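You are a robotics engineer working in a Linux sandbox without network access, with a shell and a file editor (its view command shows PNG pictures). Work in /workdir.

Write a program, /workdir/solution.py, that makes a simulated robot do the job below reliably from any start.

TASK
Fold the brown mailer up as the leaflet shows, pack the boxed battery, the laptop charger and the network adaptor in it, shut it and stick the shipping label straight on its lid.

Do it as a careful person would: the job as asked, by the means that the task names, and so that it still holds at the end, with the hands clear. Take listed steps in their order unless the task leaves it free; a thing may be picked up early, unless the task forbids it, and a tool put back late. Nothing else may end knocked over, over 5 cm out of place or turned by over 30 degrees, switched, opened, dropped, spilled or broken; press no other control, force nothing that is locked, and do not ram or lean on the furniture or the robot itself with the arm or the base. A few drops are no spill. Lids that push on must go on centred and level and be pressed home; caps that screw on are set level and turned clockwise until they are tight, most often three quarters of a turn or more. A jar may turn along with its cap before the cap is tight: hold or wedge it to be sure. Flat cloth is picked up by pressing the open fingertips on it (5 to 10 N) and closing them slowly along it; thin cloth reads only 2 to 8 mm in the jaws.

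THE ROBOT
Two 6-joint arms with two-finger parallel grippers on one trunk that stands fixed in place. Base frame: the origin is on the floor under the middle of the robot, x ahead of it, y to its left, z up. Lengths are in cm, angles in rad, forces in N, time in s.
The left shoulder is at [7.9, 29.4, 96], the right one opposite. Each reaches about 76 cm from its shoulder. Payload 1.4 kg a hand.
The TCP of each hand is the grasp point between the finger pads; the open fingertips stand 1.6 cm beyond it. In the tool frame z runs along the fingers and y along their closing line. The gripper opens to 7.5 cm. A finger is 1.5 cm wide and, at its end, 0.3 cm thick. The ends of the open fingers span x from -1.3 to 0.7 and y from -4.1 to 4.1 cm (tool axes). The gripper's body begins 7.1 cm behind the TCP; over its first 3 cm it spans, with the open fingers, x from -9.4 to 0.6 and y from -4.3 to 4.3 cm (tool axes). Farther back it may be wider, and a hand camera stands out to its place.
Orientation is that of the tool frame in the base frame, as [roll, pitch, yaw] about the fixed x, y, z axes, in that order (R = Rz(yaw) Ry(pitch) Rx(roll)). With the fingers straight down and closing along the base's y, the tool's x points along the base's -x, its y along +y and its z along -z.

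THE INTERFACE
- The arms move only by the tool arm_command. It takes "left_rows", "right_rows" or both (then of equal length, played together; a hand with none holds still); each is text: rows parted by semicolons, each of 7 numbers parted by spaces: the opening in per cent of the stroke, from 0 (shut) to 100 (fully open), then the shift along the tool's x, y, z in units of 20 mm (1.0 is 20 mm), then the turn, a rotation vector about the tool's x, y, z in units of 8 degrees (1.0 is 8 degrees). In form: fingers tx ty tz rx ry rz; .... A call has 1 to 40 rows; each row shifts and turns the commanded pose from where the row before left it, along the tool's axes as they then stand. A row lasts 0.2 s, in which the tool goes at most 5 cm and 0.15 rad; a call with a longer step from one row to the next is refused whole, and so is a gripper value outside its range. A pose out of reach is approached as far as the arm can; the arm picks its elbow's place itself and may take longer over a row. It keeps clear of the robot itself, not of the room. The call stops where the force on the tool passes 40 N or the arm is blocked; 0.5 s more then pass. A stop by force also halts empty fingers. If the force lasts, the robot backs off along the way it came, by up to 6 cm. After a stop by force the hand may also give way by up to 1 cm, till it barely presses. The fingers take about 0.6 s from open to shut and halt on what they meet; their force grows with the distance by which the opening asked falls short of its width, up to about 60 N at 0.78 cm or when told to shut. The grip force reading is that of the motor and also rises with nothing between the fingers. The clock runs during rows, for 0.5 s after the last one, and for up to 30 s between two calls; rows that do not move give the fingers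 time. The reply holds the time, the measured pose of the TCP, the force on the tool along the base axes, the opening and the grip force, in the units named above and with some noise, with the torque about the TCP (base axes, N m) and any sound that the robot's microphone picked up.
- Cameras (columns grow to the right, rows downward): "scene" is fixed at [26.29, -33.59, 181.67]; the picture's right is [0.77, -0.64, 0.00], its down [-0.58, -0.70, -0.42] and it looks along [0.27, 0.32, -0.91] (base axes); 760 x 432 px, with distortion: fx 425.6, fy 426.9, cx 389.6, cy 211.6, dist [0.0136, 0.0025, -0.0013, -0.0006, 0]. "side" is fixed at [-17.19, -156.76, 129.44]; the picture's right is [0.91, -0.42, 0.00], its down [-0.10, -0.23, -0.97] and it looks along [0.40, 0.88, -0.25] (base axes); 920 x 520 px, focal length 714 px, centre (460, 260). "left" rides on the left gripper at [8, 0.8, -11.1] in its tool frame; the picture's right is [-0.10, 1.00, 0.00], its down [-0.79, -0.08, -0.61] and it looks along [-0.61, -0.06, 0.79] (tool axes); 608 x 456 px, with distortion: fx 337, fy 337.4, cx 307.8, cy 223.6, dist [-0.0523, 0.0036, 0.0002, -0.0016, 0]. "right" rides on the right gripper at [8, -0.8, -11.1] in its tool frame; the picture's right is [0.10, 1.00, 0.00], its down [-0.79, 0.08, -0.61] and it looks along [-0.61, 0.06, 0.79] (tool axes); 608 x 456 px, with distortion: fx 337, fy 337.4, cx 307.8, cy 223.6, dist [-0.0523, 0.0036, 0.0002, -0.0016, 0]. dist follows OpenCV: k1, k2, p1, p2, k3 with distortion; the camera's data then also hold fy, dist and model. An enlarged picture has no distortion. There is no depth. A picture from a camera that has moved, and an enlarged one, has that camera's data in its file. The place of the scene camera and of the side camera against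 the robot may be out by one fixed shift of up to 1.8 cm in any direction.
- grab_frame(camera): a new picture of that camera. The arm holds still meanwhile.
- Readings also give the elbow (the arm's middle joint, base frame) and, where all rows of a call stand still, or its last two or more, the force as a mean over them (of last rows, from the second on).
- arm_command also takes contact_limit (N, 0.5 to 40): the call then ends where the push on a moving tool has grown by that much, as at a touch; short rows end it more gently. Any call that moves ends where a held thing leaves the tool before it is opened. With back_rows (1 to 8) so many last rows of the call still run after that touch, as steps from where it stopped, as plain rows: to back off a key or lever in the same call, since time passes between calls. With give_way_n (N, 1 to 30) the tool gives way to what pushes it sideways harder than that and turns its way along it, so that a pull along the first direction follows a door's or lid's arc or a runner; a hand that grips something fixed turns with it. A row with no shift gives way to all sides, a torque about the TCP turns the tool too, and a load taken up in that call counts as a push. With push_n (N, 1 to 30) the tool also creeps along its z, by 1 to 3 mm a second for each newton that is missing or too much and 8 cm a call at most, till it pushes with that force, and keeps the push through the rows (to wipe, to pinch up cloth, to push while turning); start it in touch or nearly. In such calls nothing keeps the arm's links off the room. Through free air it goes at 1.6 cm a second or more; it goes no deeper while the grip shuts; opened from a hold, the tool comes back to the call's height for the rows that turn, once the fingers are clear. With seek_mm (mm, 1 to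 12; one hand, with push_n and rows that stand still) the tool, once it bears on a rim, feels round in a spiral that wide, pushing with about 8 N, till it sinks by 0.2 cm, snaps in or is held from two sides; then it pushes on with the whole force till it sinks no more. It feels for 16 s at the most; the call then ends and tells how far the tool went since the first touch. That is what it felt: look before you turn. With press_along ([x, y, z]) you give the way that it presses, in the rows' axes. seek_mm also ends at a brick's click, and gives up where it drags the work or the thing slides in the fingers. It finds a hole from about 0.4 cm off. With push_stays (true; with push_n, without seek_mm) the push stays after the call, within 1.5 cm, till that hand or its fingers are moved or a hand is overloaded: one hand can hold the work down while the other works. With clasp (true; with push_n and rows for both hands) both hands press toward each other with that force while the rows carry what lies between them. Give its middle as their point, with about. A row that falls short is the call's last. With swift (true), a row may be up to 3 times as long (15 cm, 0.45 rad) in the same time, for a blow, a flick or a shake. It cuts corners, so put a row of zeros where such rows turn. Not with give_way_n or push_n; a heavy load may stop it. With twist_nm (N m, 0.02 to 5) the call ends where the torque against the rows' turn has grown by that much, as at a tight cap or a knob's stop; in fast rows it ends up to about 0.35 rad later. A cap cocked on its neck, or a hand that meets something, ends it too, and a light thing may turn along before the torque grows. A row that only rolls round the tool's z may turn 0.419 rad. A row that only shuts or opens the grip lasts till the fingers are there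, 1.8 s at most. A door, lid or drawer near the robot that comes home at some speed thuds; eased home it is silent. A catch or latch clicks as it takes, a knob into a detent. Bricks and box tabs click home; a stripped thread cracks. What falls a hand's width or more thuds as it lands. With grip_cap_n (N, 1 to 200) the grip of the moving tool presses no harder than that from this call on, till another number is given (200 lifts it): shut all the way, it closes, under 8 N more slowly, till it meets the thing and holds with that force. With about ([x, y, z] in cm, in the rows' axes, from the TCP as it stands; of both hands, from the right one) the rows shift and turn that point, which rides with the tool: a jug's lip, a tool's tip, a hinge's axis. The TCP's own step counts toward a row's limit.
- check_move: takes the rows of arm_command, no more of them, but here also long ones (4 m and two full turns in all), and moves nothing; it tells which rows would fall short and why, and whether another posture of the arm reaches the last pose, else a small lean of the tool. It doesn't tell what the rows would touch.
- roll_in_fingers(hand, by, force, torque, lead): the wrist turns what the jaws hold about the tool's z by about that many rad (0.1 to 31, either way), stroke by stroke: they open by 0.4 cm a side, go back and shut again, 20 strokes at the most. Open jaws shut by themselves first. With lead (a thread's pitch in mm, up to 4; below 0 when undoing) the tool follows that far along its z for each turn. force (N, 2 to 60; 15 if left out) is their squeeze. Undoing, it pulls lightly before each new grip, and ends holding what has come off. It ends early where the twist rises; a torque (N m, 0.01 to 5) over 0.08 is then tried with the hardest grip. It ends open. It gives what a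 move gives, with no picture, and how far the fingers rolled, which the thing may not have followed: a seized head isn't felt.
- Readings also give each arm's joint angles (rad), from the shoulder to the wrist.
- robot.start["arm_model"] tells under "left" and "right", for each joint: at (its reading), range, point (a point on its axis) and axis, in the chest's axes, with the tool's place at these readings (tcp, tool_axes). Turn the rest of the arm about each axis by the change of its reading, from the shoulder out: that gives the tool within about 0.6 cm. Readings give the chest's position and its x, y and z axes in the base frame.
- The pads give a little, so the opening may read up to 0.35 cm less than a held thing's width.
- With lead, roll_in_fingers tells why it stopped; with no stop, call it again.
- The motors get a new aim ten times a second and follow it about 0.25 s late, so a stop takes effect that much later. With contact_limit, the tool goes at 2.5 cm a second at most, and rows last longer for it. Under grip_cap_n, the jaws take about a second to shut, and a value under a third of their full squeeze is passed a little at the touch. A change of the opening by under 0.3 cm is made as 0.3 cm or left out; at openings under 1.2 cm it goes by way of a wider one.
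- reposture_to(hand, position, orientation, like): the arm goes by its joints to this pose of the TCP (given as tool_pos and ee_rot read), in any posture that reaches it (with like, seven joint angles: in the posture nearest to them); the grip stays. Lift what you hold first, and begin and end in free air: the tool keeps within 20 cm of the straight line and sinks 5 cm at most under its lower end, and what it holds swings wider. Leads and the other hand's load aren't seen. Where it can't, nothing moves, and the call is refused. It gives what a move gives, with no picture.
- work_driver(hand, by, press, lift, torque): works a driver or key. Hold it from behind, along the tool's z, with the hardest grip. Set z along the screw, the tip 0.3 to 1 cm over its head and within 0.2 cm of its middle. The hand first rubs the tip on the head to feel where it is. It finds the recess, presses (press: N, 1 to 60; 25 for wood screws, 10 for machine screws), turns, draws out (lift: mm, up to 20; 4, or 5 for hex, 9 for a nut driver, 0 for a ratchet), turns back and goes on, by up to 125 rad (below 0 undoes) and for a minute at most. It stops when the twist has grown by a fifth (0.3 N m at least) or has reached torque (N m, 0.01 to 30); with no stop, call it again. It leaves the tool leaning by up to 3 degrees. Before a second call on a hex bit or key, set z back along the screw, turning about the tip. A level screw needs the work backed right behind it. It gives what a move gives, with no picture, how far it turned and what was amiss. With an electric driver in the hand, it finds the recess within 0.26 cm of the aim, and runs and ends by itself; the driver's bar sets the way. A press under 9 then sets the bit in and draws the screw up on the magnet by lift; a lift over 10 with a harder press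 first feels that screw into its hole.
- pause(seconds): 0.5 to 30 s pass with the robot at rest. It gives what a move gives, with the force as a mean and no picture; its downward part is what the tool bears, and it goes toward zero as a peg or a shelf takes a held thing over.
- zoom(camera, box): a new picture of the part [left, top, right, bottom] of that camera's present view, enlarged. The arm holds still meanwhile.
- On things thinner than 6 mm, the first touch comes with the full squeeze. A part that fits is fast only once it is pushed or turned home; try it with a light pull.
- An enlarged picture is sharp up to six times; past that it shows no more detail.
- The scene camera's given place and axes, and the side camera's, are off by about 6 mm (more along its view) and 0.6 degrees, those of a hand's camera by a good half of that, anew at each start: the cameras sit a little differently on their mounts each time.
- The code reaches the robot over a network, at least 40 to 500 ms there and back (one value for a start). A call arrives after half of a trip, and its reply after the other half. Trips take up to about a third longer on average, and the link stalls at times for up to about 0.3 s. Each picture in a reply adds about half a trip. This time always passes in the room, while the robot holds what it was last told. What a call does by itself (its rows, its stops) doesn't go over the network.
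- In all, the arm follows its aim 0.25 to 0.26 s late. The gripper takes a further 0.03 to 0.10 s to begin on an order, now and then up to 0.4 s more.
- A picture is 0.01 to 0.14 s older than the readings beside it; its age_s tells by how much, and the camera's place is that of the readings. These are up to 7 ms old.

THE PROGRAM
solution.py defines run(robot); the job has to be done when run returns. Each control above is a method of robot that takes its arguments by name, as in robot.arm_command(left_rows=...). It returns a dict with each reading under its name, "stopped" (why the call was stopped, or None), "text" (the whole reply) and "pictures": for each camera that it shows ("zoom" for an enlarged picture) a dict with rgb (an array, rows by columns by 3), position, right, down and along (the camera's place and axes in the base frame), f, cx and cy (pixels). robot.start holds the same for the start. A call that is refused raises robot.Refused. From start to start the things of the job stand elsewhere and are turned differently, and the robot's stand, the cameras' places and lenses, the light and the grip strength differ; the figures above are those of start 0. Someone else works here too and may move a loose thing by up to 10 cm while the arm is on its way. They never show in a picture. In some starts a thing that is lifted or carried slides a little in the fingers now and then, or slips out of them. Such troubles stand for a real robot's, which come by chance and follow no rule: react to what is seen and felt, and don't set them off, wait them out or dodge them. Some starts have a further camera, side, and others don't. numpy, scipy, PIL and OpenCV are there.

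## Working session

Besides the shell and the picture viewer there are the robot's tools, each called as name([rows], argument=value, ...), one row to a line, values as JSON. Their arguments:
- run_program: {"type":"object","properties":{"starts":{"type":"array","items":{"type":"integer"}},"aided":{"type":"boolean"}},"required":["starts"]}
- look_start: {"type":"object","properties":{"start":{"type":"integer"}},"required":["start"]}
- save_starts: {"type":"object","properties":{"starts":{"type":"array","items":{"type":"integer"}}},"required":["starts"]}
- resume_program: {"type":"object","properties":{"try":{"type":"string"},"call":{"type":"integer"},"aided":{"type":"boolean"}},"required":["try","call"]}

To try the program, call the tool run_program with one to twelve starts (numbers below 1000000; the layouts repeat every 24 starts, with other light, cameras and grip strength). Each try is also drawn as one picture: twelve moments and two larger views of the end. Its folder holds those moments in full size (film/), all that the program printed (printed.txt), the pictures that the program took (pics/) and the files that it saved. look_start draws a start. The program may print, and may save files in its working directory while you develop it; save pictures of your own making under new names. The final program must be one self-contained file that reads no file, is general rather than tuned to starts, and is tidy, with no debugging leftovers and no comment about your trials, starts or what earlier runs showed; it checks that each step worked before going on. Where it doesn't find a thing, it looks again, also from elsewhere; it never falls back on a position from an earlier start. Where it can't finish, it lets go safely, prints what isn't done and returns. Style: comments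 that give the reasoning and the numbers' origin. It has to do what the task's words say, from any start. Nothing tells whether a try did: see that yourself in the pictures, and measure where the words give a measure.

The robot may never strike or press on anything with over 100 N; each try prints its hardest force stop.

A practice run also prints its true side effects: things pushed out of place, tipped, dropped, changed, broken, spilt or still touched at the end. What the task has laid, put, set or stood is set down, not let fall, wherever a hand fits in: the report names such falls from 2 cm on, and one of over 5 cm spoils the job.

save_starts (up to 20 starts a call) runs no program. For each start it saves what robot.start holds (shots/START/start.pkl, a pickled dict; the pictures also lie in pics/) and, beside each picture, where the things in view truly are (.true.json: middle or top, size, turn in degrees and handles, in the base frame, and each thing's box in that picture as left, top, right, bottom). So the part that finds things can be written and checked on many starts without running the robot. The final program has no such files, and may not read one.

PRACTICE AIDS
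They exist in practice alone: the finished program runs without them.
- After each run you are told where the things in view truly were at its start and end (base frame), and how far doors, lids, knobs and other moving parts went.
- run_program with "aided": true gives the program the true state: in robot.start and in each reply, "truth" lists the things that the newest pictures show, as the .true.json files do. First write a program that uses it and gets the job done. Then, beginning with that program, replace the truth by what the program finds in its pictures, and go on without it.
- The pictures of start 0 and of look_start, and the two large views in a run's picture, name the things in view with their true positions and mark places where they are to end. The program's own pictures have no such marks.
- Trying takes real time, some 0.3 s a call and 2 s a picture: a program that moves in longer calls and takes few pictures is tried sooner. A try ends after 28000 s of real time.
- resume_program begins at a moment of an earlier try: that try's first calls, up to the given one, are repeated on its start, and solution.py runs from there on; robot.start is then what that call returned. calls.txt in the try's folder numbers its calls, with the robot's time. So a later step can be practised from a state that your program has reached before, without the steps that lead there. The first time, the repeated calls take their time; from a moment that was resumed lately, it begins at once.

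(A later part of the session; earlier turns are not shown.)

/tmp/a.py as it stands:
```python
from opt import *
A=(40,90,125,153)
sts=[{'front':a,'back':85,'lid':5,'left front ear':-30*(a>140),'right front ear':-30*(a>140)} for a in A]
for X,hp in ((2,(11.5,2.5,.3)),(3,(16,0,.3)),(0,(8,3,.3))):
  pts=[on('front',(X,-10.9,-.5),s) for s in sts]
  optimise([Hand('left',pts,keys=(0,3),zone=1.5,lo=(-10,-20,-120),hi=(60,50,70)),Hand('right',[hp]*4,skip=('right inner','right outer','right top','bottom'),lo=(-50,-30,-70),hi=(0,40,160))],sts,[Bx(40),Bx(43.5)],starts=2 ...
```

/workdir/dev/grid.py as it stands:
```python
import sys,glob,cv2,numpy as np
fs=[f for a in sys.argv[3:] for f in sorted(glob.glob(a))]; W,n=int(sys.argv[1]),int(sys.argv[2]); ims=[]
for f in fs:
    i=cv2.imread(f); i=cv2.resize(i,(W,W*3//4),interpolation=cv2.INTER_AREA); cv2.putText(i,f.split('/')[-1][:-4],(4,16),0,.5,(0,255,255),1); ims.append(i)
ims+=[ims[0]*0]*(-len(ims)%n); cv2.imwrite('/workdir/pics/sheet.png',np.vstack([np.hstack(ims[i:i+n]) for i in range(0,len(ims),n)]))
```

```bash
cd /workdir; cat runs/172_start105/log.txt | cut -c1-260 | sed -n 40,122p; ls runs/172_start105 runs/172_start105/film; ls runs/172_start105/pics | wc -l
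```

```text
    apex r [7.5 3.3 2.4] lag [ 0.1 -0.4 -0.2] F [-0.  1.  0.] w0.00
  see 284 rbe101/96
  see 297 b83 l2
    apex r [ 7.8 -2.9  2.1] lag [0.3 0.5 0.1] F [-0. -1.  0.] w0.00
  see 315 rfe85
== ears n316 t774 p64 cpu42 41.2 2.3 -90 
   place 41.2 2.3 -90 -> 39.0 0.0 -89
  see 329 f82
   aside adaptor 40.0 -37.6 -0
   pick adaptor 1 est 0.0 0.1 0.4 true -0.0 0.1 0.4
    grip adaptor r [39.9 -1.4  0.7] lag [-0.  0. -0.] F [ 0. -0.  0.] w2.55
   place 41.1 2.0 -90 -> 39.0 0.0 -89
  see 362 
    under r [23.8 -1.9  0.6] lag [-0.5 -0.1  0.4] F [-1.  0.  0.] w0.00
    apex r [ 9.5 -2.  12.9] lag [ 0.2 -0.   0.3] F [ 1. -1.  1.] w0.00
  see 380 moved -1.1 -0.6 0.0 b78 ro44
  see 393 f82
    under l [23.7 -1.6  0.6] lag [-0.4 -0.4  0.4] F [ 0. -1.  1.] w0.00
    apex l [ 9.7 -1.8 13. ] lag [-0.  -0.2  0.2] F [-0. -0.  0.] w0.00
  see 415 b77 lo44
    apex l [ 8.7  4.4 19.3] lag [ 0.  -0.6  0.4] F [ 1. -2.  1.] w0.00 | -0.2 -0.2 -0.7  f90 b92 fl-3 lfe86 rfe87 lbe91 rbe96 lo44 ro43
    up l [ 9.2  1.2 13.1] lag [ 0.1 -0.4  0. ] F [ 1. -1.  1.] w0.00 | -0.2 -0.2 -0.7  f90 b86 lfe86 rfe87 lbe91 rbe96 lo90 ro43 lt10 li8
    rolled l [9.2 2.  5.8] lag [-0.2  0.4  0.6] F [ 2. -1.  0.] w7.51 | -0.2 -0.2 -0.7  f90 b86 lfe89 rfe87 lbe91 rbe96 lo86 ro43 lt92 li14
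    shut l [10.2  2.9  3.2] lag [-0.2 -0.4 -0.7] F [-1.  2. -4.] w0.87 | -0.2 -0.2 -0.7  f90 b85 lfe90 rfe87 lbe90 rbe96 lo90 ro43 lt70 li110
    locked 32 l [10.3  2.   1.2] lag [-0.4  0.5  1. ] F [  2.   2. -24.] w0.90 | -0.1 -0.2 -0.7  f89 b85 lfe90 rfe87 lbe90 rbe96 lo90 ro43 lt74 li106
    442 heard: click
  see 454 b87 lo87
  see 467 f88
    up r [ 9.1  0.6 13.1] lag [0.2 0.2 0. ] F [-1.  0.  0.] w0.00
    rolled r [9.3 1.5 5.7] lag [-0.3  1.   0.8] F [ 0.  1. -2.] w7.51
    shut r [10.1  2.3  3. ] lag [-0.1  0.2 -0.4] F [-1.  4. -5.] w0.87
    481 heard: click
    locked 28 r [10.2  1.3  0.9] lag [-0.2  1.2  1.3] F [  2.   3. -21.] w0.96
  see 494 b89 ro89
== ends n495 t1145 p98 cpu55 39.6 0.6 -88 
    apex r [ 7.  10.1 12.5] lag [0.  0.6 0.6] F [-2.  5. -4.] w0.00
  see 510 b89 l-16
  see 523 f88
   pick battery 1 est 0.0 1.4 -0.4 true -7.4 1.4 -0.6
    grip battery l [42.6 14.5  0.6] lag [ 0.  -0.2  0.1] F [-0.  0. -0.] w5.57
   load battery 2 est 0.0 0.1 0.8 true -7.2 0.3 0.1
    down l [ 0.  -0.2  1.5] lag [-0.  0.  0.] F [-1.  1. -5.] w5.57
  see 553 
   pick charger 1 est 0.4 -0.0 -0.1 true -0.1 -0.1 -0.9
    grip charger l [46.9 -4.4  0.7] lag [-0.1  0.   0. ] F [-0.  0. -1.] w4.38
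   load charger 2 est 0.0 0.0 0.0 true -0.4 0.4 -0.0
    down l [0.9 0.8 4.7] lag [ 1.7 -0.6 -1.9] F [  2.   2. -12.] w4.38
   load charger 2 est 0.0 0.0 0.0 true -0.4 0.5 -0.0
    down l [0.7 0.8 4.2] lag [ 1.9 -0.6 -1.4] F [ 2.  1. -9.] w4.38
  see 603 
   pick adaptor 1 est 0.1 0.1 0.3 true -0.1 0.1 0.3
    grip adaptor r [46.3 -0.   0.8] lag [ 0.   0.  -0.1] F [ 0.  1. -1.] w2.55
   load adaptor 2 est 0.0 0.0 0.0 true -0.0 -0.1 0.0
    down r [4.9 1.  4.4] lag [ 0.4 -0.6 -1.6] F [ -2.   4. -13.] w2.55
  see 638 
  packed b [-5.7 -0.6  5.8] y0 t36 c [4.8 1.1 2.6] y0 t15 a [7.9 1.1 3.8] y-88 t15
== pack n639 t1443 p132 cpu67 39.5 0.4 -89 
   place 39.5 0.4 -89 -> 36.0 0.0 -89
  see 646 moved -0.5 2.9 -0.2 tilt 4 
  see 659 f88
    apex r [ 4.3 -0.6 11.9] lag [-0.3 -0.4 -0.2] F [-1.  3. -4.] w0.00
    apex r [ 6.8  0.8 11.8] lag [ 0.  -0.1  0.1] F [-2.  1.  1.] w0.00
  see 700 fl85 rw68
  see 713 ERR -0.6 0.3 -0.0 b89 l3
    apex l [ 8.9  4.3 12.3] lag [-2.1 -3.8 -0.5] F [-9. -2. -1.] w0.00
  see 732 moved 1.2 -0.5 2.2 ERR 0.7 0.1 0.2 l7 lw24
PRINT Still to do: bend the left wing.
   place 37.5 0.2 -84 -> 36.0 0.0 -89
  see 735 moved 0.6 1.4 1.1 tilt 2 
    apex l [ 9.4  4.2 11.8] lag [-2.5 -4.1 -0.5] F [-13.  -1.  -1.] w0.00
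  see 750 ERR 0.8 0.1 -0.4 tilt 2 l8/1 lw24
PRINT Still to do: bend the left wing.
   place 36.9 -1.1 -87 -> 36.0 0.0 -89
  see 753 moved 1.1 0.9 1.2 
    apex l [ 9.4  4.5 11.8] lag [-2.6 -4.3 -0.5] F [-12.  -2.  -1.] w0.00
  see 768 ERR 0.8 0.1 -0.4 l7/1 lw25
PRINT Still to do: bend the left wing.
   place 36.5 -1.5 -88 -> 36.0 0.0 -89
  see 771 moved 1.1 0.7 0.7 
    apex l [ 9.4  4.4 11.8] lag [-2.5 -4.3 -0.4] F [-12.  -2.  -1.] w0.00
  see 786 ERR 0.7 0.2 0.2 l7/1 lw24
PRINT Still to do: bend the left wing.
FAIL close Trouble('could not bend the left wing')
runs/172_start105:
calls.txt
film
film.png
ins_0100.pkl
ins_0147.pkl
ins_0163.pkl
ins_0181.pkl
ins_0202.pkl
ins_0215.pkl
ins_0233.pkl
ins_0246.pkl
ins_0253.pkl
ins_0266.pkl
ins_0284.pkl
ins_0297.pkl
ins_0315.pkl
ins_0329.pkl
ins_0362.pkl
ins_0380.pkl
ins_0393.pkl
ins_0415.pkl
ins_0454.pkl
ins_0467.pkl
ins_0494.pkl
ins_0510.pkl
ins_0523.pkl
ins_0553.pkl
ins_0603.pkl
ins_0638.pkl
ins_0646.pkl
ins_0659.pkl
ins_0700.pkl
ins_0713.pkl
ins_0732.pkl
ins_0735.pkl
ins_0750.pkl
ins_0753.pkl
ins_0768.pkl
ins_0771.pkl
ins_0786.pkl
load_0544.pkl
load_0582.pkl
load_0596.pkl
load_0630.pkl
log.txt
pick_0078.pkl
pick_0337.pkl
pick_0532.pkl
pick_0570.pkl
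pick_0619.pkl
pics
printed.txt
solution.py
state_ears.pkl
state_ends.pkl
state_pack.pkl
state_raised.pkl
state_ready.pkl
state_walls.pkl

runs/172_start105/film:
00_0s.png
01_73s.png
02_126s.png
03_248s.png
04_477s.png
05_746s.png
06_839s.png
07_1004s.png
08_1265s.png
09_1393s.png
10_1554s.png
11_1795s.png
322
```

```bash
cd /workdir; cat src/53_items*
```

```text
# ---------------------------------------------------------------------------
# Handling the battery, the charger and the adaptor
# ---------------------------------------------------------------------------
GRIP_FORCE = 20  # enough for their weight, and gentle on the battery's carton
# The hand's camera sees the whole of an item from here (given in the frame of the grasp).
OVER_GRASP = pose(p=(4, 0, -12))
# Across the item's middle, with the fingertips 0.7 cm above its underside; a slight lean costs least.
GRASPS = [(flat_pose(0, 0, turn) @ tool((0, 0, 0.7), (-lean, 0, 90)), abs(lean - 15) * 0.02)
          for lean in range(-10, 41, 10) for turn in (0, math.pi)]


class Floor:
    """How far each point of the table lies from some parts and balls, seen from above."""

    def __init__(self, cell, parts, balls=()):
        self.table, free = cell.table, np.ones((280, 280), np.uint8)
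        for slab, T in parts:
            cv2.fillConvexPoly(free, cv2.convexHull(self.pixels(apply(T, slab.corners))), 0)
        for ball in balls:
            cv2.circle(free, self.pixels(ball).tolist(), math.ceil(2 * ball[3]), 0, -1)
        self.map = cv2.distanceTransform(free, cv2.DIST_L2, 5) / 2

    @staticmethod
    def pixels(points):
        return np.int32(np.clip(np.round((points[..., :2] + (0, 70)) * 2), 0, 279))

    def gap(self, points):
        u, v = self.pixels(points).T
        return float(self.map[v, u].min())

    def inside(self, points):
        """How far points lie from the table's edge."""
        x0, x1, y0, y1 = self.table
        return min((points[..., :2] - (x0, y0)).min(), ((x1, y1) - points[..., :2]).min())


def rim_of(parts):
    return np.vstack([apply(T, slab.rim) for slab, T in parts])


def other_items(cell, name):
    return [part for other, T in cell.items.items() if other != name for part in item_parts(other, T)]


def same_way_round(T, like):
    return T if T[:3, 0] @ like[:3, 0] > 0 else T @ flat_pose(0, 0, math.pi)


def locate(cell, name):
    """Look for an item where it was, and else all over the table."""
    if name in cell.items:
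        last = cell.items.pop(name)
        view = cell.look_down(square_round(last, 22))
        mask_known(cell, view)
        T = find_item(view, name, last[:2, 3], 13)
        if T is not None:
            cell.items[name] = same_way_round(T, last)
            return
    if cell.pinching:
        unpinch(cell)
    look_for(cell, lambda: name in cell.items, lambda view: survey(cell, view, [name]))
    if name not in cell.items:
        raise Trouble("the %s is nowhere to be seen" % name)


def wide_enough(name):
    return min(100, (ITEM_SIZES[name][1] + 2.4) / STROKE)


def pick_options(cell, name, T):
    """(margin, side, grasp) for the ways in which an item that lies at T can be picked up."""
    options = []
    for side in SIDES:
        rate = cell.rater(side, wide_enough(name), [name])
        for G, cost in GRASPS:
            margin = rate([T @ G, shifted(T @ G, UP * 3), T @ G @ OVER_GRASP])
            if margin > 0.6:
                options.append((min(margin, 2.5) - cost, side, G))
    return sorted(options, key=lambda option: -option[0])


def ease_of_picking(cell, name, T):
    return max([option[0] for option in pick_options(cell, name, T)], default=0)


def trailing(cell, side, point, turn, way=0.0):
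    """Shut fingertips at a point, on their way over the table. As far as the reach allows they trail the wrist,
    which is 25.6 cm from them: ahead of it they would dig in."""
    out = (point - apply(cell.arms.cal[side].foot, SHOULDER[side])) * (1, 1, 0)
    wrist = out + 8 * way
    back = (out - wrist * min(1, 46.5 / np.linalg.norm(wrist))) / 25.6
    down = math.sqrt(max(1 - back @ back, 0.2))
    return tool(point, frame(back - UP * down, -out) @ rot(UP * rad(turn)))


def nudge(cell, name):
    """Push an item that can't be grasped where it lies a little way toward a place where it can."""
    T, (length, width, _) = cell.items[name], ITEM_SIZES[name]
    floor, best = Floor(cell, cell.fixtures() + mailer_parts(cell.B, cell.angles)), (0.3, None)
    for heading in np.radians(np.arange(0, 360, 30)):
        way = rot(UP * heading) @ X
        behind = 1 / max(abs(way[0]) / length * 2, abs(way[1]) / width * 2)
        after = T @ pose(p=way * 6)
        rim = rim_of(item_parts(name, after))
        if floor.inside(rim) < 2 or floor.gap(rim) < 1:
            continue
        points = apply(T, [UP * 0.6 - way * (behind + 2.5), UP * 0.6 + way * (6 - behind)])
        nearer = min(np.linalg.norm((T[:3, 3] - s)[:2]) for s in SHOULDER.values()) \
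            - min(np.linalg.norm((after[:3, 3] - s)[:2]) for s in SHOULDER.values())
        worth = 0.1 * nearer + ease_of_picking(cell, name, after)
        for side, turn in itertools.product(SIDES, (0, 90, -90)):
            poses = [trailing(cell, side, point, turn, T[:3, :3] @ way / 2) for point in points]
            margin = cell.rater(side, 0, [name])([shifted(poses[0], UP * 4), *poses])
            if margin > 0.5 and min(margin, 1.5) + worth > best[0]:
                best = (min(margin, 1.5) + worth, side, poses)
    if best[1] is None:
        raise Trouble("the %s is out of reach" % name)
    _, side, (start, end) = best
    cell.go(side, shifted(start, UP * 4), 0)
    cell.arms.move(side, [start, end, end, blend(end, start, 0.4), shifted(blend(end, start, 0.4), UP * 4)], 5)
    cell.go_home(side)


def look_at_item(cell, name, side):
    """A hand's picture, less the panels of the mailer that stand before the item, and whether there are any."""
    view = cell.look_from(side)
    eye, rim = view.T[:3, 3], rim_of(item_parts(name, cell.items[name]))
    before = [part for part in mailer_parts(cell.B, cell.angles) if first_hit(eye, rim - eye, planes_of([part])).min() < 1]
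    # So near the camera, half a centimetre of error in a panel's place is some 20 pixels.
    view.clear *= 1 - cv2.dilate(view.shadow(before), np.ones((41, 41)))
    return view, bool(before)


def pick_up(cell, name, side, G):
    """Grasp and lift an item, after a last look from close by."""
    arms, last = cell.arms, cell.items[name]
    cell.go(side, last @ G @ OVER_GRASP, wide_enough(name))
    view, hidden = look_at_item(cell, name, side)
    T = find_item(view, name, last[:2, 3], 4)
    if T is None and hidden:
        T = refit_item([view], name, last)
    if T is None or np.linalg.norm(same_way_round(T, last) - last) > 2.5:
        raise Trouble("the %s is not where it was" % name)
    cell.items[name] = same_way_round(T, last)
    T = cell.items[name] @ G
    arms.move(side, [T @ pose(p=-UP * 3)], 10)
    push = arms.settle(side)
    view = look_at_item(cell, name, side)[0]
    audit_item(cell, "pick", [view], name, cell.items[name], refit_item([view], name, cell.items[name]))
    T = refit_item([view], name, cell.items[name]) @ G
    arms.move(side, [(T @ pose(p=-UP * 3), push)] * 2 + [(T, push)], 6)
    if arms.lag(side)[2] < -0.9:
        raise Trouble("a finger has come down on the %s" % name)
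    arms.set_opening(side, 0, 7, grip_cap_n=GRIP_FORCE)
    say(Hand(cell, side), "grip " + name)
    if min(abs(arms.width(side) + 0.15 - size) for size in ITEM_SIZES[name][1:]) > 0.5:
        raise Trouble("the %s is not between the fingers" % name)
    cell.holding = side
    del cell.items[name]
    arms.move(side, [shifted(T, UP * 2.8)], 6, carrying=True)


def as_load(name, G):
    return placed(inv(G), np.column_stack([rim_of(item_parts(name, pose()))[::2],
                                           np.full(len(ITEM_SLABS[name].rim[::2]), ITEM_SIZES[name][2] / 2)]))


def let_go(cell, side, opening):
    cell.holding = None
    cell.arms.set_opening(side, opening)
    cell.arms.move(side, [shifted(cell.arms.aim[side], UP * 9)], 7)


def put_aside(cell, name, busy, B, suits=lambda spot: True):
    """Move an item off the busy floor, to a handy place that stays so while the mailer is folded at B."""
    T, options = cell.items[name], pick_options(cell, name, cell.items[name])
    if not options:
        return nudge(cell, name)
    taken = Floor(cell, cell.fixtures() + other_items(cell, name))
    # The ends of the blank and the hands that fold them will need this much; behind the lid no hand can get at it.
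    wanted, behind = Floor(cell, [(block(68, 32, 1), B)]), Floor(cell, [(block(36, 30, 1), B @ pose(p=Y * 15))])
    spots = []
    for x, y, yaw in itertools.product(np.arange(22, 61, 1.5), range(-58, 59, 2), np.radians((0, 45, 90, 135))):
        spot = flat_pose(x, y, yaw, TABLE_Z)
        rim = rim_of(item_parts(name, spot))
        room = min(busy.gap(rim), taken.gap(rim) - 1.5, busy.inside(rim) + 1)
        reach = np.hypot(x - 6, abs(y) - 30)
        if room > 1.9 and 22 < reach < 56:
            worth = min(room, 4) + min(wanted.gap(rim), 2) + 3 * min(behind.gap(rim), 2) - 0.15 * max(reach - 46, 0)
            spots.append((worth - 0.05 * np.linalg.norm(spot - T), spot))
    for _, spot in sorted(spots, key=lambda spot: -spot[0])[:600]:
        ways = ((side, G, goal) for _, side, G in options[:8] for goal in (spot, spot @ flat_pose(0, 0, math.pi))
                if cell.rater(side, wide_enough(name), [name])([goal @ G, shifted(goal @ G, UP * 9)]) > 1)
        # It has to be easy to pick up again.
        way = ease_of_picking(cell, name, spot) > 1.8 and suits(spot) and next(ways, None)
        if way:
            side, G, goal = way
            pick_up(cell, name, side, G)
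            cell.go(side, shifted(goal @ G, UP * 2.8), margin=1.8, speed=14, load=as_load(name, G))
            cell.arms.move(side, [goal @ G] * 2, 5, carrying=True)
            let_go(cell, side, wide_enough(name))
            cell.items[name] = goal
            return cell.go_home(side)
    raise Trouble("there is no place for the %s" % name)
```

```bash
cd /workdir; ls runs/172_start105/pics | grep -E '^05[2-5]' | grep png; sed -n 520,548p runs/172_start105/calls.txt | cut -c1-140; cat src/45_survey*
```

```text
055_right.png
520 1204.7 s arm_command
521 1205.9 s pause
522 1206.1 s grab_frame
523 1209.8 s arm_command
524 1210.6 s zoom
525 1214.5 s arm_command
526 1215.7 s pause
527 1215.9 s grab_frame
528 1218.0 s arm_command
529 1219.1 s arm_command
530 1220.2 s arm_command
531 1221.4 s pause
532 1221.6 s grab_frame
533 1223.6 s arm_command
534 1227.1 s arm_command
535 1228.4 s arm_command
536 1238.8 s arm_command
537 1242.9 s arm_command
538 1244.1 s arm_command
539 1245.2 s arm_command
540 1245.4 s zoom
541 1254.7 s arm_command
542 1255.9 s pause
543 1256.1 s grab_frame
544 1265.0 s arm_command
545 1267.9 s arm_command
546 1269.0 s arm_command
547 1270.1 s arm_command
548 1271.9 s arm_command


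# ---------------------------------------------------------------------------
# Finding the things, and calibrating the cameras and arms on the flat blank
# ---------------------------------------------------------------------------
TABLE_MIDDLE = (50.0, 0.0)
# Where the left hand's camera looks from and at (heights above the table): behind the mailer, and at its own end.
LOOKOUTS = (((54, 30, 30), (58, 8, 0)), ((42, 34, 36), (56, 36, 0)), ((40, 30, 34), (34, 42, 0)))
ITEM_STUFF = {"battery": "battery", "charger": "dark", "adaptor": "white"}


def corners_of(parts):
    return np.vstack([apply(T, slab.corners) for slab, T in parts])


def blank_parts(x):
    return mailer_parts(flat_pose(*x, TABLE_Z), {})


def square_round(T, half):
    return T[:3, 3] + np.array([(-1, -1, 0), (1, -1, 0), (1, 1, 0), (-1, 1, 0)]) * half


def level(T):
    return np.array([T[0, 3], T[1, 3], yaw_of(T)])


def cover(view, parts):
    """Leave out of a picture what is explained already."""
    for slab, T in parts:
        hull = cv2.convexHull(np.int32(np.clip(view.project(apply(T, slab.corners)), -4000, 4000)))
        for stuff in ("white", "battery", "dark"):
            cv2.fillConvexPoly(view.maps[stuff], hull, -1)
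            cv2.polylines(view.maps[stuff], [hull], True, -1, math.ceil(view.scale(T[:3, 3])))


def patches(mask, least):
    """Row and column of each pixel in the patches that have so many pixels or more."""
    _, labels, stats, _ = cv2.connectedComponentsWithStats(np.uint8(mask))
    return np.argwhere(mask & (stats[:, cv2.CC_STAT_AREA] >= least)[labels])


def find_table(cell, view):
    blue = cv2.morphologyEx(np.uint8(view.plan("table", TABLE_Z, TABLE_MIDDLE, 75, 3) > 0), cv2.MORPH_OPEN, np.ones((5, 5)))
    points = patches(blue > 0, 1500) / 3 - 75 + TABLE_MIDDLE
    if not len(points):
        raise Trouble("the table is not in view")
    (x0, y0), (x1, y1) = np.percentile(points, (0.3, 99.7), axis=0)
    cell.table = (x0, x1, y0, y1)
    # The standing leaflet is the one large white patch; all that it hides counts as taken.
    x, y = np.mgrid[-150:151, -150:151] / 2 + np.reshape(TABLE_MIDDLE, (2, 1, 1))
    white = (view.plan("white", TABLE_Z, TABLE_MIDDLE, 75, 2) > 0) & (x > x0 + 15) & (x < x1) & (y > y0 + 3) & (y < y1 - 3)
    white = cv2.morphologyEx(np.uint8(white), cv2.MORPH_CLOSE, np.ones((2, 2)))
    points = patches(white > 0, 700) / 2 - 75 + TABLE_MIDDLE
    cell.leaflet = []
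    if len(points):
        hull = cv2.convexHull(np.float32(points))
        outline = next(o for o in (cv2.approxPolyDP(hull, e, True) for e in (0.7, 1.5, 3, 9)) if len(o) <= 12)
        cell.leaflet = [(Slab(outline[:, 0], 30), pose(p=UP * (TABLE_Z + 15)))]


def find_blank(view):
    pattern = [("card", [slab.outline for slab in SLABS.values()])]
    x, _ = search(view, pattern, TABLE_Z, TABLE_MIDDLE, 40, np.radians(np.arange(0, 360, 4)), 1.5)
    x, _ = fit_outline([view], blank_parts, "card", x, (2, 2, 0.1), (2.5, 1.2, 0.6))
    return flat_pose(*x, TABLE_Z) if view.agreement(blank_parts(x), "card", 0.6)[0] > 70 else None


def find_label(view, centre=TABLE_MIDDLE, half=68, least=0.58):
    """The white square that juts out from the dark feeder. In full view it scores about 0.7, and its turn
    is in doubt below 0.5; only where that turn is known will less do."""
    beside = [np.array([(s * 4.2, -1), (s * 6, -1), (s * 6, 10.4), (s * 4.2, 10.4)]) for s in (1, -1)]
    behind = np.array([(-6, 4.2), (6, 4.2), (6, 10.4), (-6, 10.4)])
    x, score = search(view, [("white", [LABEL.outline]), ("dark", beside + [behind])], LABEL_Z, centre, half,
                      np.radians(np.arange(0, 360, 6)), 2)

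    def model(y):
        return [(LABEL, flat_pose(*y, LABEL_Z))]

    x, _ = fit_outline([view], model, "white", x, (1, 1, 0.1), (0.9, 0.5, 0.4))
    return flat_pose(*x, LABEL_Z) if score > least and view.agreement(model(x), "white", 0.35)[0] > 18 else None


def find_item(view, name, centre=TABLE_MIDDLE, half=70, z=TABLE_Z):
    stuff, slab = ITEM_STUFF[name], ITEM_SLABS[name]
    x, score = search(view, [(stuff, [slab.outline])], z + ITEM_SIZES[name][2] * 0.7, centre, half,
                      np.radians(np.arange(0, 180, 6)), 3)

    def model(y):
        return item_parts(name, flat_pose(*y, z))

    x, _ = fit_outline([view], model, "thing", x, (1, 1, 0.15), (1.5, 1.0, 0.6, 0.5))
    good, share = view.agreement(model(x), "thing", 0.4)
    return flat_pose(*x, z) if score > 0.45 and share > 0.45 and good > len(slab.rim) * 0.4 else None


def refit_item(views, name, T):
    """An item's pose from pictures that may show only a part of it; T itself if they show too little."""
    def model(x):
        return item_parts(name, T @ pose(rot([0, x[3], x[4]]), x[:3]))

    x, _ = fit_outline(views, model, "thing", np.zeros(5), (1.2, 0.6, 0.3, 0.04, 0.05), (2.0, 1.2, 0.8, 0.5, 0.3))
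    seen = sum(view.agreement(model(x), "thing", 0.25)[0] for view in views)
    return T @ flat_pose(x[0], x[1], x[4]) if seen > 8 else T


def mask_known(cell, view, z=TABLE_Z):
    """Leave out all that could be taken for a thing at this height over the table."""
    x0, x1, y0, y1 = cell.table
    top = view.project([(x0, y0, z), (x1, y0, z), (x1, y1, z), (x0, y1, z)])
    off_table = cv2.fillConvexPoly(np.ones_like(view.clear), np.int32(top), 0) > 0
    for stuff in ITEM_STUFF.values():
        view.maps[stuff][off_table] = -1
    cover(view, cell.fixtures() + [part for name, T in cell.items.items() for part in item_parts(name, T)])
    cover(view, [(block(19, 9.5, 5), cell.B @ pose(p=UP * 2.5))] if cell.packed else [])


def survey(cell, view, names):
    """Note where a picture of the table shows the named items."""
    mask_known(cell, view)
    for name in names:
        # A half hidden battery would pass for the adaptor.
        if name not in cell.items and (name != "adaptor" or "battery" in [*cell.items, *cell.packed]):
            T = find_item(view, name)
            if T is not None:
                cell.items[name] = T
                cover(view, item_parts(name, T))


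def table_views(cell):
    """Pictures that between them show the whole table. The scene camera takes it as a whole and by halves
    while the arms stand in various places; the hands' cameras see behind things."""
    for y in (36, 18, 50, 27):
        for side in sorted(SIDES, key=lambda s: -abs(cell.arms.aim[s][1, 3])):
            cell.go(side, home_pose(side, y), speed=25)
        for middle in (None, 30, -30):
            yield cell.look_down(middle and square_round(pose(p=(48, middle, TABLE_Z)), 30))
        for sights, side in itertools.product(LOOKOUTS if y == 50 else (), SIDES):
            view = cell.peer(side, *np.multiply(sights, (1, 1 if side == "left" else -1, 1)) + UP * TABLE_Z)
            cell.go_home(side)
            if view is not None:
                yield view


def look_for(cell, found, examine):
    for view in table_views(cell):
        examine(view)
        if found():
            return


def look_round(cell):
    def missing():
        found = {"blank": cell.B, "label": cell.label, **{name: cell.items.get(name) for name in ITEM_SIZES}}
        return [name for name, T in found.items() if T is None]

    def examine(view):
        if cell.B is None and view.whole:
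            find_table(cell, view)
            cell.B = find_blank(view)
        if cell.label is None:
            masked = copy.deepcopy(view)
            mask_known(cell, masked, LABEL_Z)
            cell.label = find_label(masked)
        if cell.label is not None:
            survey(cell, view, ITEM_SIZES)

    cell.B, cell.items, cell.label = None, {}, None
    look_for(cell, lambda: not missing(), examine)
    if missing():
        raise Trouble("not found: " + ", ".join(missing()))


def calibration_poses(cell, side, count):
    """Hand poses that look at the blank from near by and differ in every joint as much as they can."""
    gap, found, rng = cell.clearance(side, 0), [], cell.rng
    for _ in range(4000):
        turn = rng.uniform(-2.2, 2.2)
        R = frame([rng.uniform(-0.7, 1.0), rng.uniform(-1.0, 1.0), -1], [-math.cos(turn), -math.sin(turn), 0])
        sight = R @ unit([-0.45, 0, 0.89])  # the middle of what the fingers leave free of the picture
        target = apply(cell.B, (rng.uniform(-8, 8), rng.uniform(0, 12), 0))
        T = pose(R, target - sight * rng.uniform(26, 40) - R @ (8, 0, -11.1))
        q, room = solve_arm(side, T)
        if sight[2] < -0.65 and room > 0.2 and gap(q) > 6:
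            found.append(q)
        if len(found) == 120:
            break
    if len(found) < count:
        raise Trouble("the %s hand can't look at the blank" % side)
    chosen = [found[0]]
    while len(chosen) < count:
        chosen.append(found[cdist(found, chosen).min(1).argmax()])
    tour = [solve_arm(side, cell.arms.aim[side])[0]]
    while chosen:
        tour.append(chosen.pop(cdist([tour[-1]], chosen, "chebyshev").argmin()))
    return [chain(side, q)[-1] for q in tour[1:]]


def sight_blank(view, B):
    """The blank's outline in a picture whose camera may be several degrees off; None if it doesn't show well."""
    def model(x):
        return mailer_parts(shifted(about(view.T[:3, 3], x[:3]), x[3:]) @ B, {})

    x, _ = fit_outline([view], model, "card", np.zeros(6), [rad(4)] * 3 + [1.5] * 3, (5, 4, 3, 2, 1, 0.5, 0.3))
    good, share = view.agreement(model(x), "card")
    return view.sightings(model(x), "card", 0.25) if good > 45 and share > 0.4 else None


def calibrate(cell):
    """The blank is a large flat target of known shape that all three cameras see. Fitting every picture of it
    at once ties both arms and the scene camera to each other and to the table top."""
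    def from_above():
        view = cell.look_down(corners_of(mailer_parts(cell.B, {})))
        return "scene", view, sight_blank(view, cell.B)

    shots = [from_above()]
    for side in SIDES:
        for T in calibration_poses(cell, side, 8):
            cell.go(side, T, 0, margin=4, speed=25)
            view = cell.look_from(side)
            shots.append((side, view, sight_blank(view, cell.B)))
        cell.go_home(side)
    shots.append(from_above())
    shots = [shot for shot in shots if shot[2] is not None]
    taken = [shot[0] for shot in shots]
    if taken.count("scene") < 2 or min(map(taken.count, SIDES)) < 5:
        raise Trouble("the blank did not show well enough to calibrate")

    def residuals(x):
        parts, cal = blank_parts(x[:3]), {"left": Calibration("left", x[9:26]), "right": Calibration("right", x[26:])}
        return np.concatenate([view.misfit(seen, parts, cell.overhead_pose(view.given, x[3:9]) if camera == "scene"
                                           else cal[camera].camera_pose(view.reading, view.given))
                               for camera, view, seen in shots])

    x = prior = np.concatenate([level(cell.B), np.zeros(40)])
    sigma = np.concatenate([(5, 5, 0.2), [rad(0.5)] * 3, [0.9] * 3, Calibration.SPREAD, Calibration.SPREAD])
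    for scale in (3, 0.5, 0.15, 0.08):
        x, _ = adjust(residuals, x, prior, sigma, scale, 2)
    # If someone has moved the blank meanwhile, no one place of it fits all the pictures.
    errors = np.split(abs(residuals(x)), np.cumsum([len(seen[0]) for _, _, seen in shots])[:-1])
    if max(map(np.median, errors)) > 0.25:
        raise Trouble("the pictures of the blank don't agree")
    cell.B, cell.overhead_error = flat_pose(*x[:3], TABLE_Z), x[3:9]
    cell.arms.calibrate("left", Calibration("left", x[9:26]))
    cell.arms.calibrate("right", Calibration("right", x[26:]))
```

```bash
cd /workdir; cat src/48_track*; cat exp/a.py | head -80
```

```text
# ---------------------------------------------------------------------------
# Seeing where the mailer lies and how far its creases are folded
# ---------------------------------------------------------------------------
TRAVEL = {"bottom": (0, 45), "front": (0, 100), "back": (0, 100), "lid": (-40, 92), "flap": (-10, 110), "ear": (-25, 115),
          "outer": (0, 90), "inner": (0, 92), "wing": (-10, 110)}
# Where a hand's camera looks from, in the mailer's frame: along its length, and into it from the front.
EYES = ((40, -6, 26), (18, -19, 36))


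def covered(views, parts):
    """The cardboard that the parts cover in some pictures, less all else that they cover (cm2)."""
    return sum(np.vdot(view.shadow(parts), view.maps["brown"] * view.clear) / view.scale(parts[0][1][:3, 3]) ** 2
               for view in views)


def likeness(views, B, angles):
    parts = mailer_parts(B, angles)
    return covered(views, parts) + sum(view.edge_support(parts) for view in views)


def fit_mailer(views, B, angles, free, reaches):
    """Refine a state that is nearly right. Any crease may have given a little, the free ones a lot."""
    def state(x):
        return flat_pose(*x[:3], TABLE_Z), dict(zip(CREASES, x[3:]))

    x = np.concatenate([level(B), [angles[name] for name in CREASES]])
    sigma = [1, 1, 0.08] + [6 if name in free else 0.01 if name == "bottom" else 1 for name in CREASES]
    return state(fit_outline(views, lambda x: mailer_parts(*state(x)), "brown", x, sigma, reaches)[0])


def seek_mailer(view, B, angles):
    """The mailer's rough pose from the scene camera, even if it has been pushed or turned a good way.
    From so far off a shift on the table is a plain shift in the picture."""
    shrink, middle, best = view.scale(B[:3, 3]) / 1.5, apply(B, (0, 3, 0)), (-np.inf, B)

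    def small(image):
        return cv2.resize(image, None, fx=1 / shrink, fy=1 / shrink, interpolation=cv2.INTER_AREA)

    brown = np.pad(small(view.maps["brown"] * view.clear), 24)
    # A slide may leave the blank turned any way; the folded box would look much the same the other way round.
    for turn in np.radians(np.arange(-180, 180, 4) if angles["back"] < 45 else np.arange(-48, 49, 4)):
        turned = about(middle, UP * turn) @ B
        pattern = small(view.shadow(mailer_parts(turned, angles)))
        _, top, _, corner = cv2.minMaxLoc(cv2.matchTemplate(brown, pattern, cv2.TM_CCORR))
        ray = view.rays(view.project(middle)[None] + (np.array(corner) - 24) * shrink)[0]
        step = view.T[:3, 3] + ray * (middle[2] - view.T[2, 3]) / ray[2] - middle
        best = max(best, (top, shifted(turned, step)), key=lambda option: option[0])
    return best[1]


def place_mailer(views, B, angles):
    """The mailer's pose, near where it was or far from there; the first picture is the scene camera's."""
    near, far = (fit_mailer(views, T, angles, (), (2.5, 1.2, 0.6))[0] for T in (B, seek_mailer(views[0], B, angles)))
    # A panel that isn't folded as expected would also fit a little better elsewhere.
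    return far if likeness(views, far, angles) > likeness(views, near, angles) + 25 * len(views) else near


def scan_creases(views, B, expected, creases):
    """Try the creases over their whole travel. One that doesn't show stays as it was expected."""
    def settings(name, step):
        # The top of an end wall is so narrow that its two creases count as one.
        low, high = TRAVEL[name.split()[-1]]
        return [dict.fromkeys([name, name.replace("inner", "top")], a) for a in np.arange(low, high + 1.0, step)]

    def worth(angles):
        return likeness(views, B, angles) - 0.25 * sum(min(abs(angles[name] - expected[name]), 30) for name in creases)

    def one_by_one(angles):
        for name in creases:
            angles = max([angles] + [{**angles, **setting} for setting in settings(name, 5)], key=worth)
        return angles

    options = [one_by_one(expected)]
    for a, b in (("bottom", "back"), ("bottom", "front"), ("back", "lid"), ("lid", "flap"),
                 ("left outer", "left inner"), ("right outer", "right inner")):
        if a in creases and b in creases:
            grid = [{**options[0], **first, **second} for first in settings(a, 10) for second in settings(b, 10)]
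            grid.sort(key=lambda angles: -covered(views, mailer_parts(B, angles)))
            options.append(one_by_one(max(grid[:15], key=worth)))
    return max(options, key=worth)


def track(views, B, angles, creases):
    B = place_mailer(views, B, angles)
    B = fit_mailer(views, B, angles, creases, (1.2, 0.6))[0]
    angles = scan_creases(views, B, angles, [name for name in CREASES if name in creases and "top" not in name])
    return fit_mailer(views, B, angles, creases, (1.0, 0.5, 0.4))


def watch(cell, side, eye):
    return cell.peer(side, *apply(cell.B, np.multiply([eye, (3, 2, 7)], (1 if side == "right" else -1, 1, 1))))


def views_of_load(cell, side, eye):
    """Pictures of what one hand holds over the mailer, from above and from the other hand.
    Each is put right by the mailer in it, so no error of a camera or an arm is left between the two."""
    views = [cell.look_down(square_round(cell.B @ pose(p=UP * 8), 17)), watch(cell, OTHER[side], eye)]
    cell.go_home(OTHER[side])
    views = [view for view in views if view is not None]
    for view in views:
        view.T = cell.B @ inv(fit_mailer([view], cell.B, cell.angles, (), (1.2, 0.6, 0.4))[0]) @ view.T
    return views


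def inspect(cell, creases, again=True):
    """Bring the mailer's place up to date, and the angles of some creases."""
    free = [side for side in SIDES if not cell.arms.push[side].any() and side not in (cell.pinching, cell.holding)]
    held, expected = len(free) < 2, cell.B
    creases = [*creases, "bottom"] if "back" in creases and not held and cell.lid_lies_flat() else creases
    try:
        for side in free:
            cell.go_home(side)
        views = [cell.look_down(square_round(cell.B @ pose(p=(0, 5, 4)), 29))]
        # The hands go round the mailer where it truly is.
        cell.B = place_mailer(views, expected, cell.angles)
        for side in free if creases else ():
            views += [watch(cell, side, eye) for eye in EYES[:3 - len(free)]]
            cell.go_home(side)
        views = [view for view in views if view is not None]
        B, angles = track(views, expected, cell.angles, [name for name in creases if name not in cell.locked])
        audit(cell, views, B, angles, creases, held, expected)
        if sum(view.agreement(mailer_parts(B, angles), "brown", 0.5)[0] for view in views) < 25:
            raise Trouble("the mailer does not look as it should")
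        cell.B, cell.angles = B, {**angles, **cell.locked}
    except Trouble as trouble:
        if not again:
            raise
        # With both hands off it, the mailer is seen better and from more sides.
        cell.recover(trouble)
        inspect(cell, creases or ["back", "lid"], False)
def d_ready(c):
    get_ready(c)
    if TR:
        DEV['G']=c.B@inv(true_box())
        log('  edge %.1f'%c.table[0],*['%s %s;'%(n[0],perr(T,true_pose_of(n),180)) for n,T in c.items.items()],perr(c.label,true_pose_of('label')))
def d_pack(c):
    pack_all(c)
    if TR: log('  packed',*map(item_in_box,ITEM_SIZES))
def d_label(c):
    try: stick_label(c)
    finally:
        t=TR.get('shipping label')
        if t: log('  label',apply(inv(true_box())@DEV['G'],t['centre']),'%.1f'%(t['yaw']-TR['brown mailer']['yaw']),t['tilt'],np.array(t['foot_top_z'])-74)
def run(robot):
    steps_run(robot,[('ready',d_ready),('walls',fold_walls),('ears',fold_in_ears),('ends',fold_ends),('pack',d_pack),('close',close_up),('label',d_label)],dict(peek=0))
def _rec(s,t): log('   again',t); s.back_off()
Cell.recover=_rec
```

```bash
cd /workdir; grep -cE 'zoom|grab_frame' runs/172_start105/calls.txt; grep -nE 'zoom|grab_frame' runs/172_start105/calls.txt | awk '{print NR": "$0}' | sed -n 98,112p; ls runs/172_start105/pics | grep png | sed -n 96,116p
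```

```text
157
98: 493:493 1140.0 s grab_frame
99: 503:503 1166.3 s zoom
100: 506:506 1171.6 s grab_frame
101: 509:509 1176.1 s grab_frame
102: 515:515 1190.9 s zoom
103: 518:518 1196.8 s grab_frame
104: 522:522 1206.1 s grab_frame
105: 524:524 1210.6 s zoom
106: 527:527 1215.9 s grab_frame
107: 532:532 1221.6 s grab_frame
108: 540:540 1245.4 s zoom
109: 543:543 1256.1 s grab_frame
110: 553:553 1282.0 s zoom
111: 554:554 1282.9 s zoom
112: 557:557 1285.9 s grab_frame
506_left.png
512_zoom.png
515_left.png
519_right.png
541_zoom.png
544_right.png
547_right.png
558_zoom.png
561_right.png
564_right.png
570_zoom.png
573_left.png
578_right.png
580_zoom.png
583_left.png
588_left.png
596_zoom.png
599_right.png
610_zoom.png
611_zoom.png
614_scene.png
```

```bash
cd /workdir; P=runs/172_start105/pics; python3 dev/grid.py 600 2 $P/570_zoom.png $P/573_left.png $P/580_zoom.png $P/583_left.png $P/588_left.png $P/596_zoom.png
```

```text
(no output)
```

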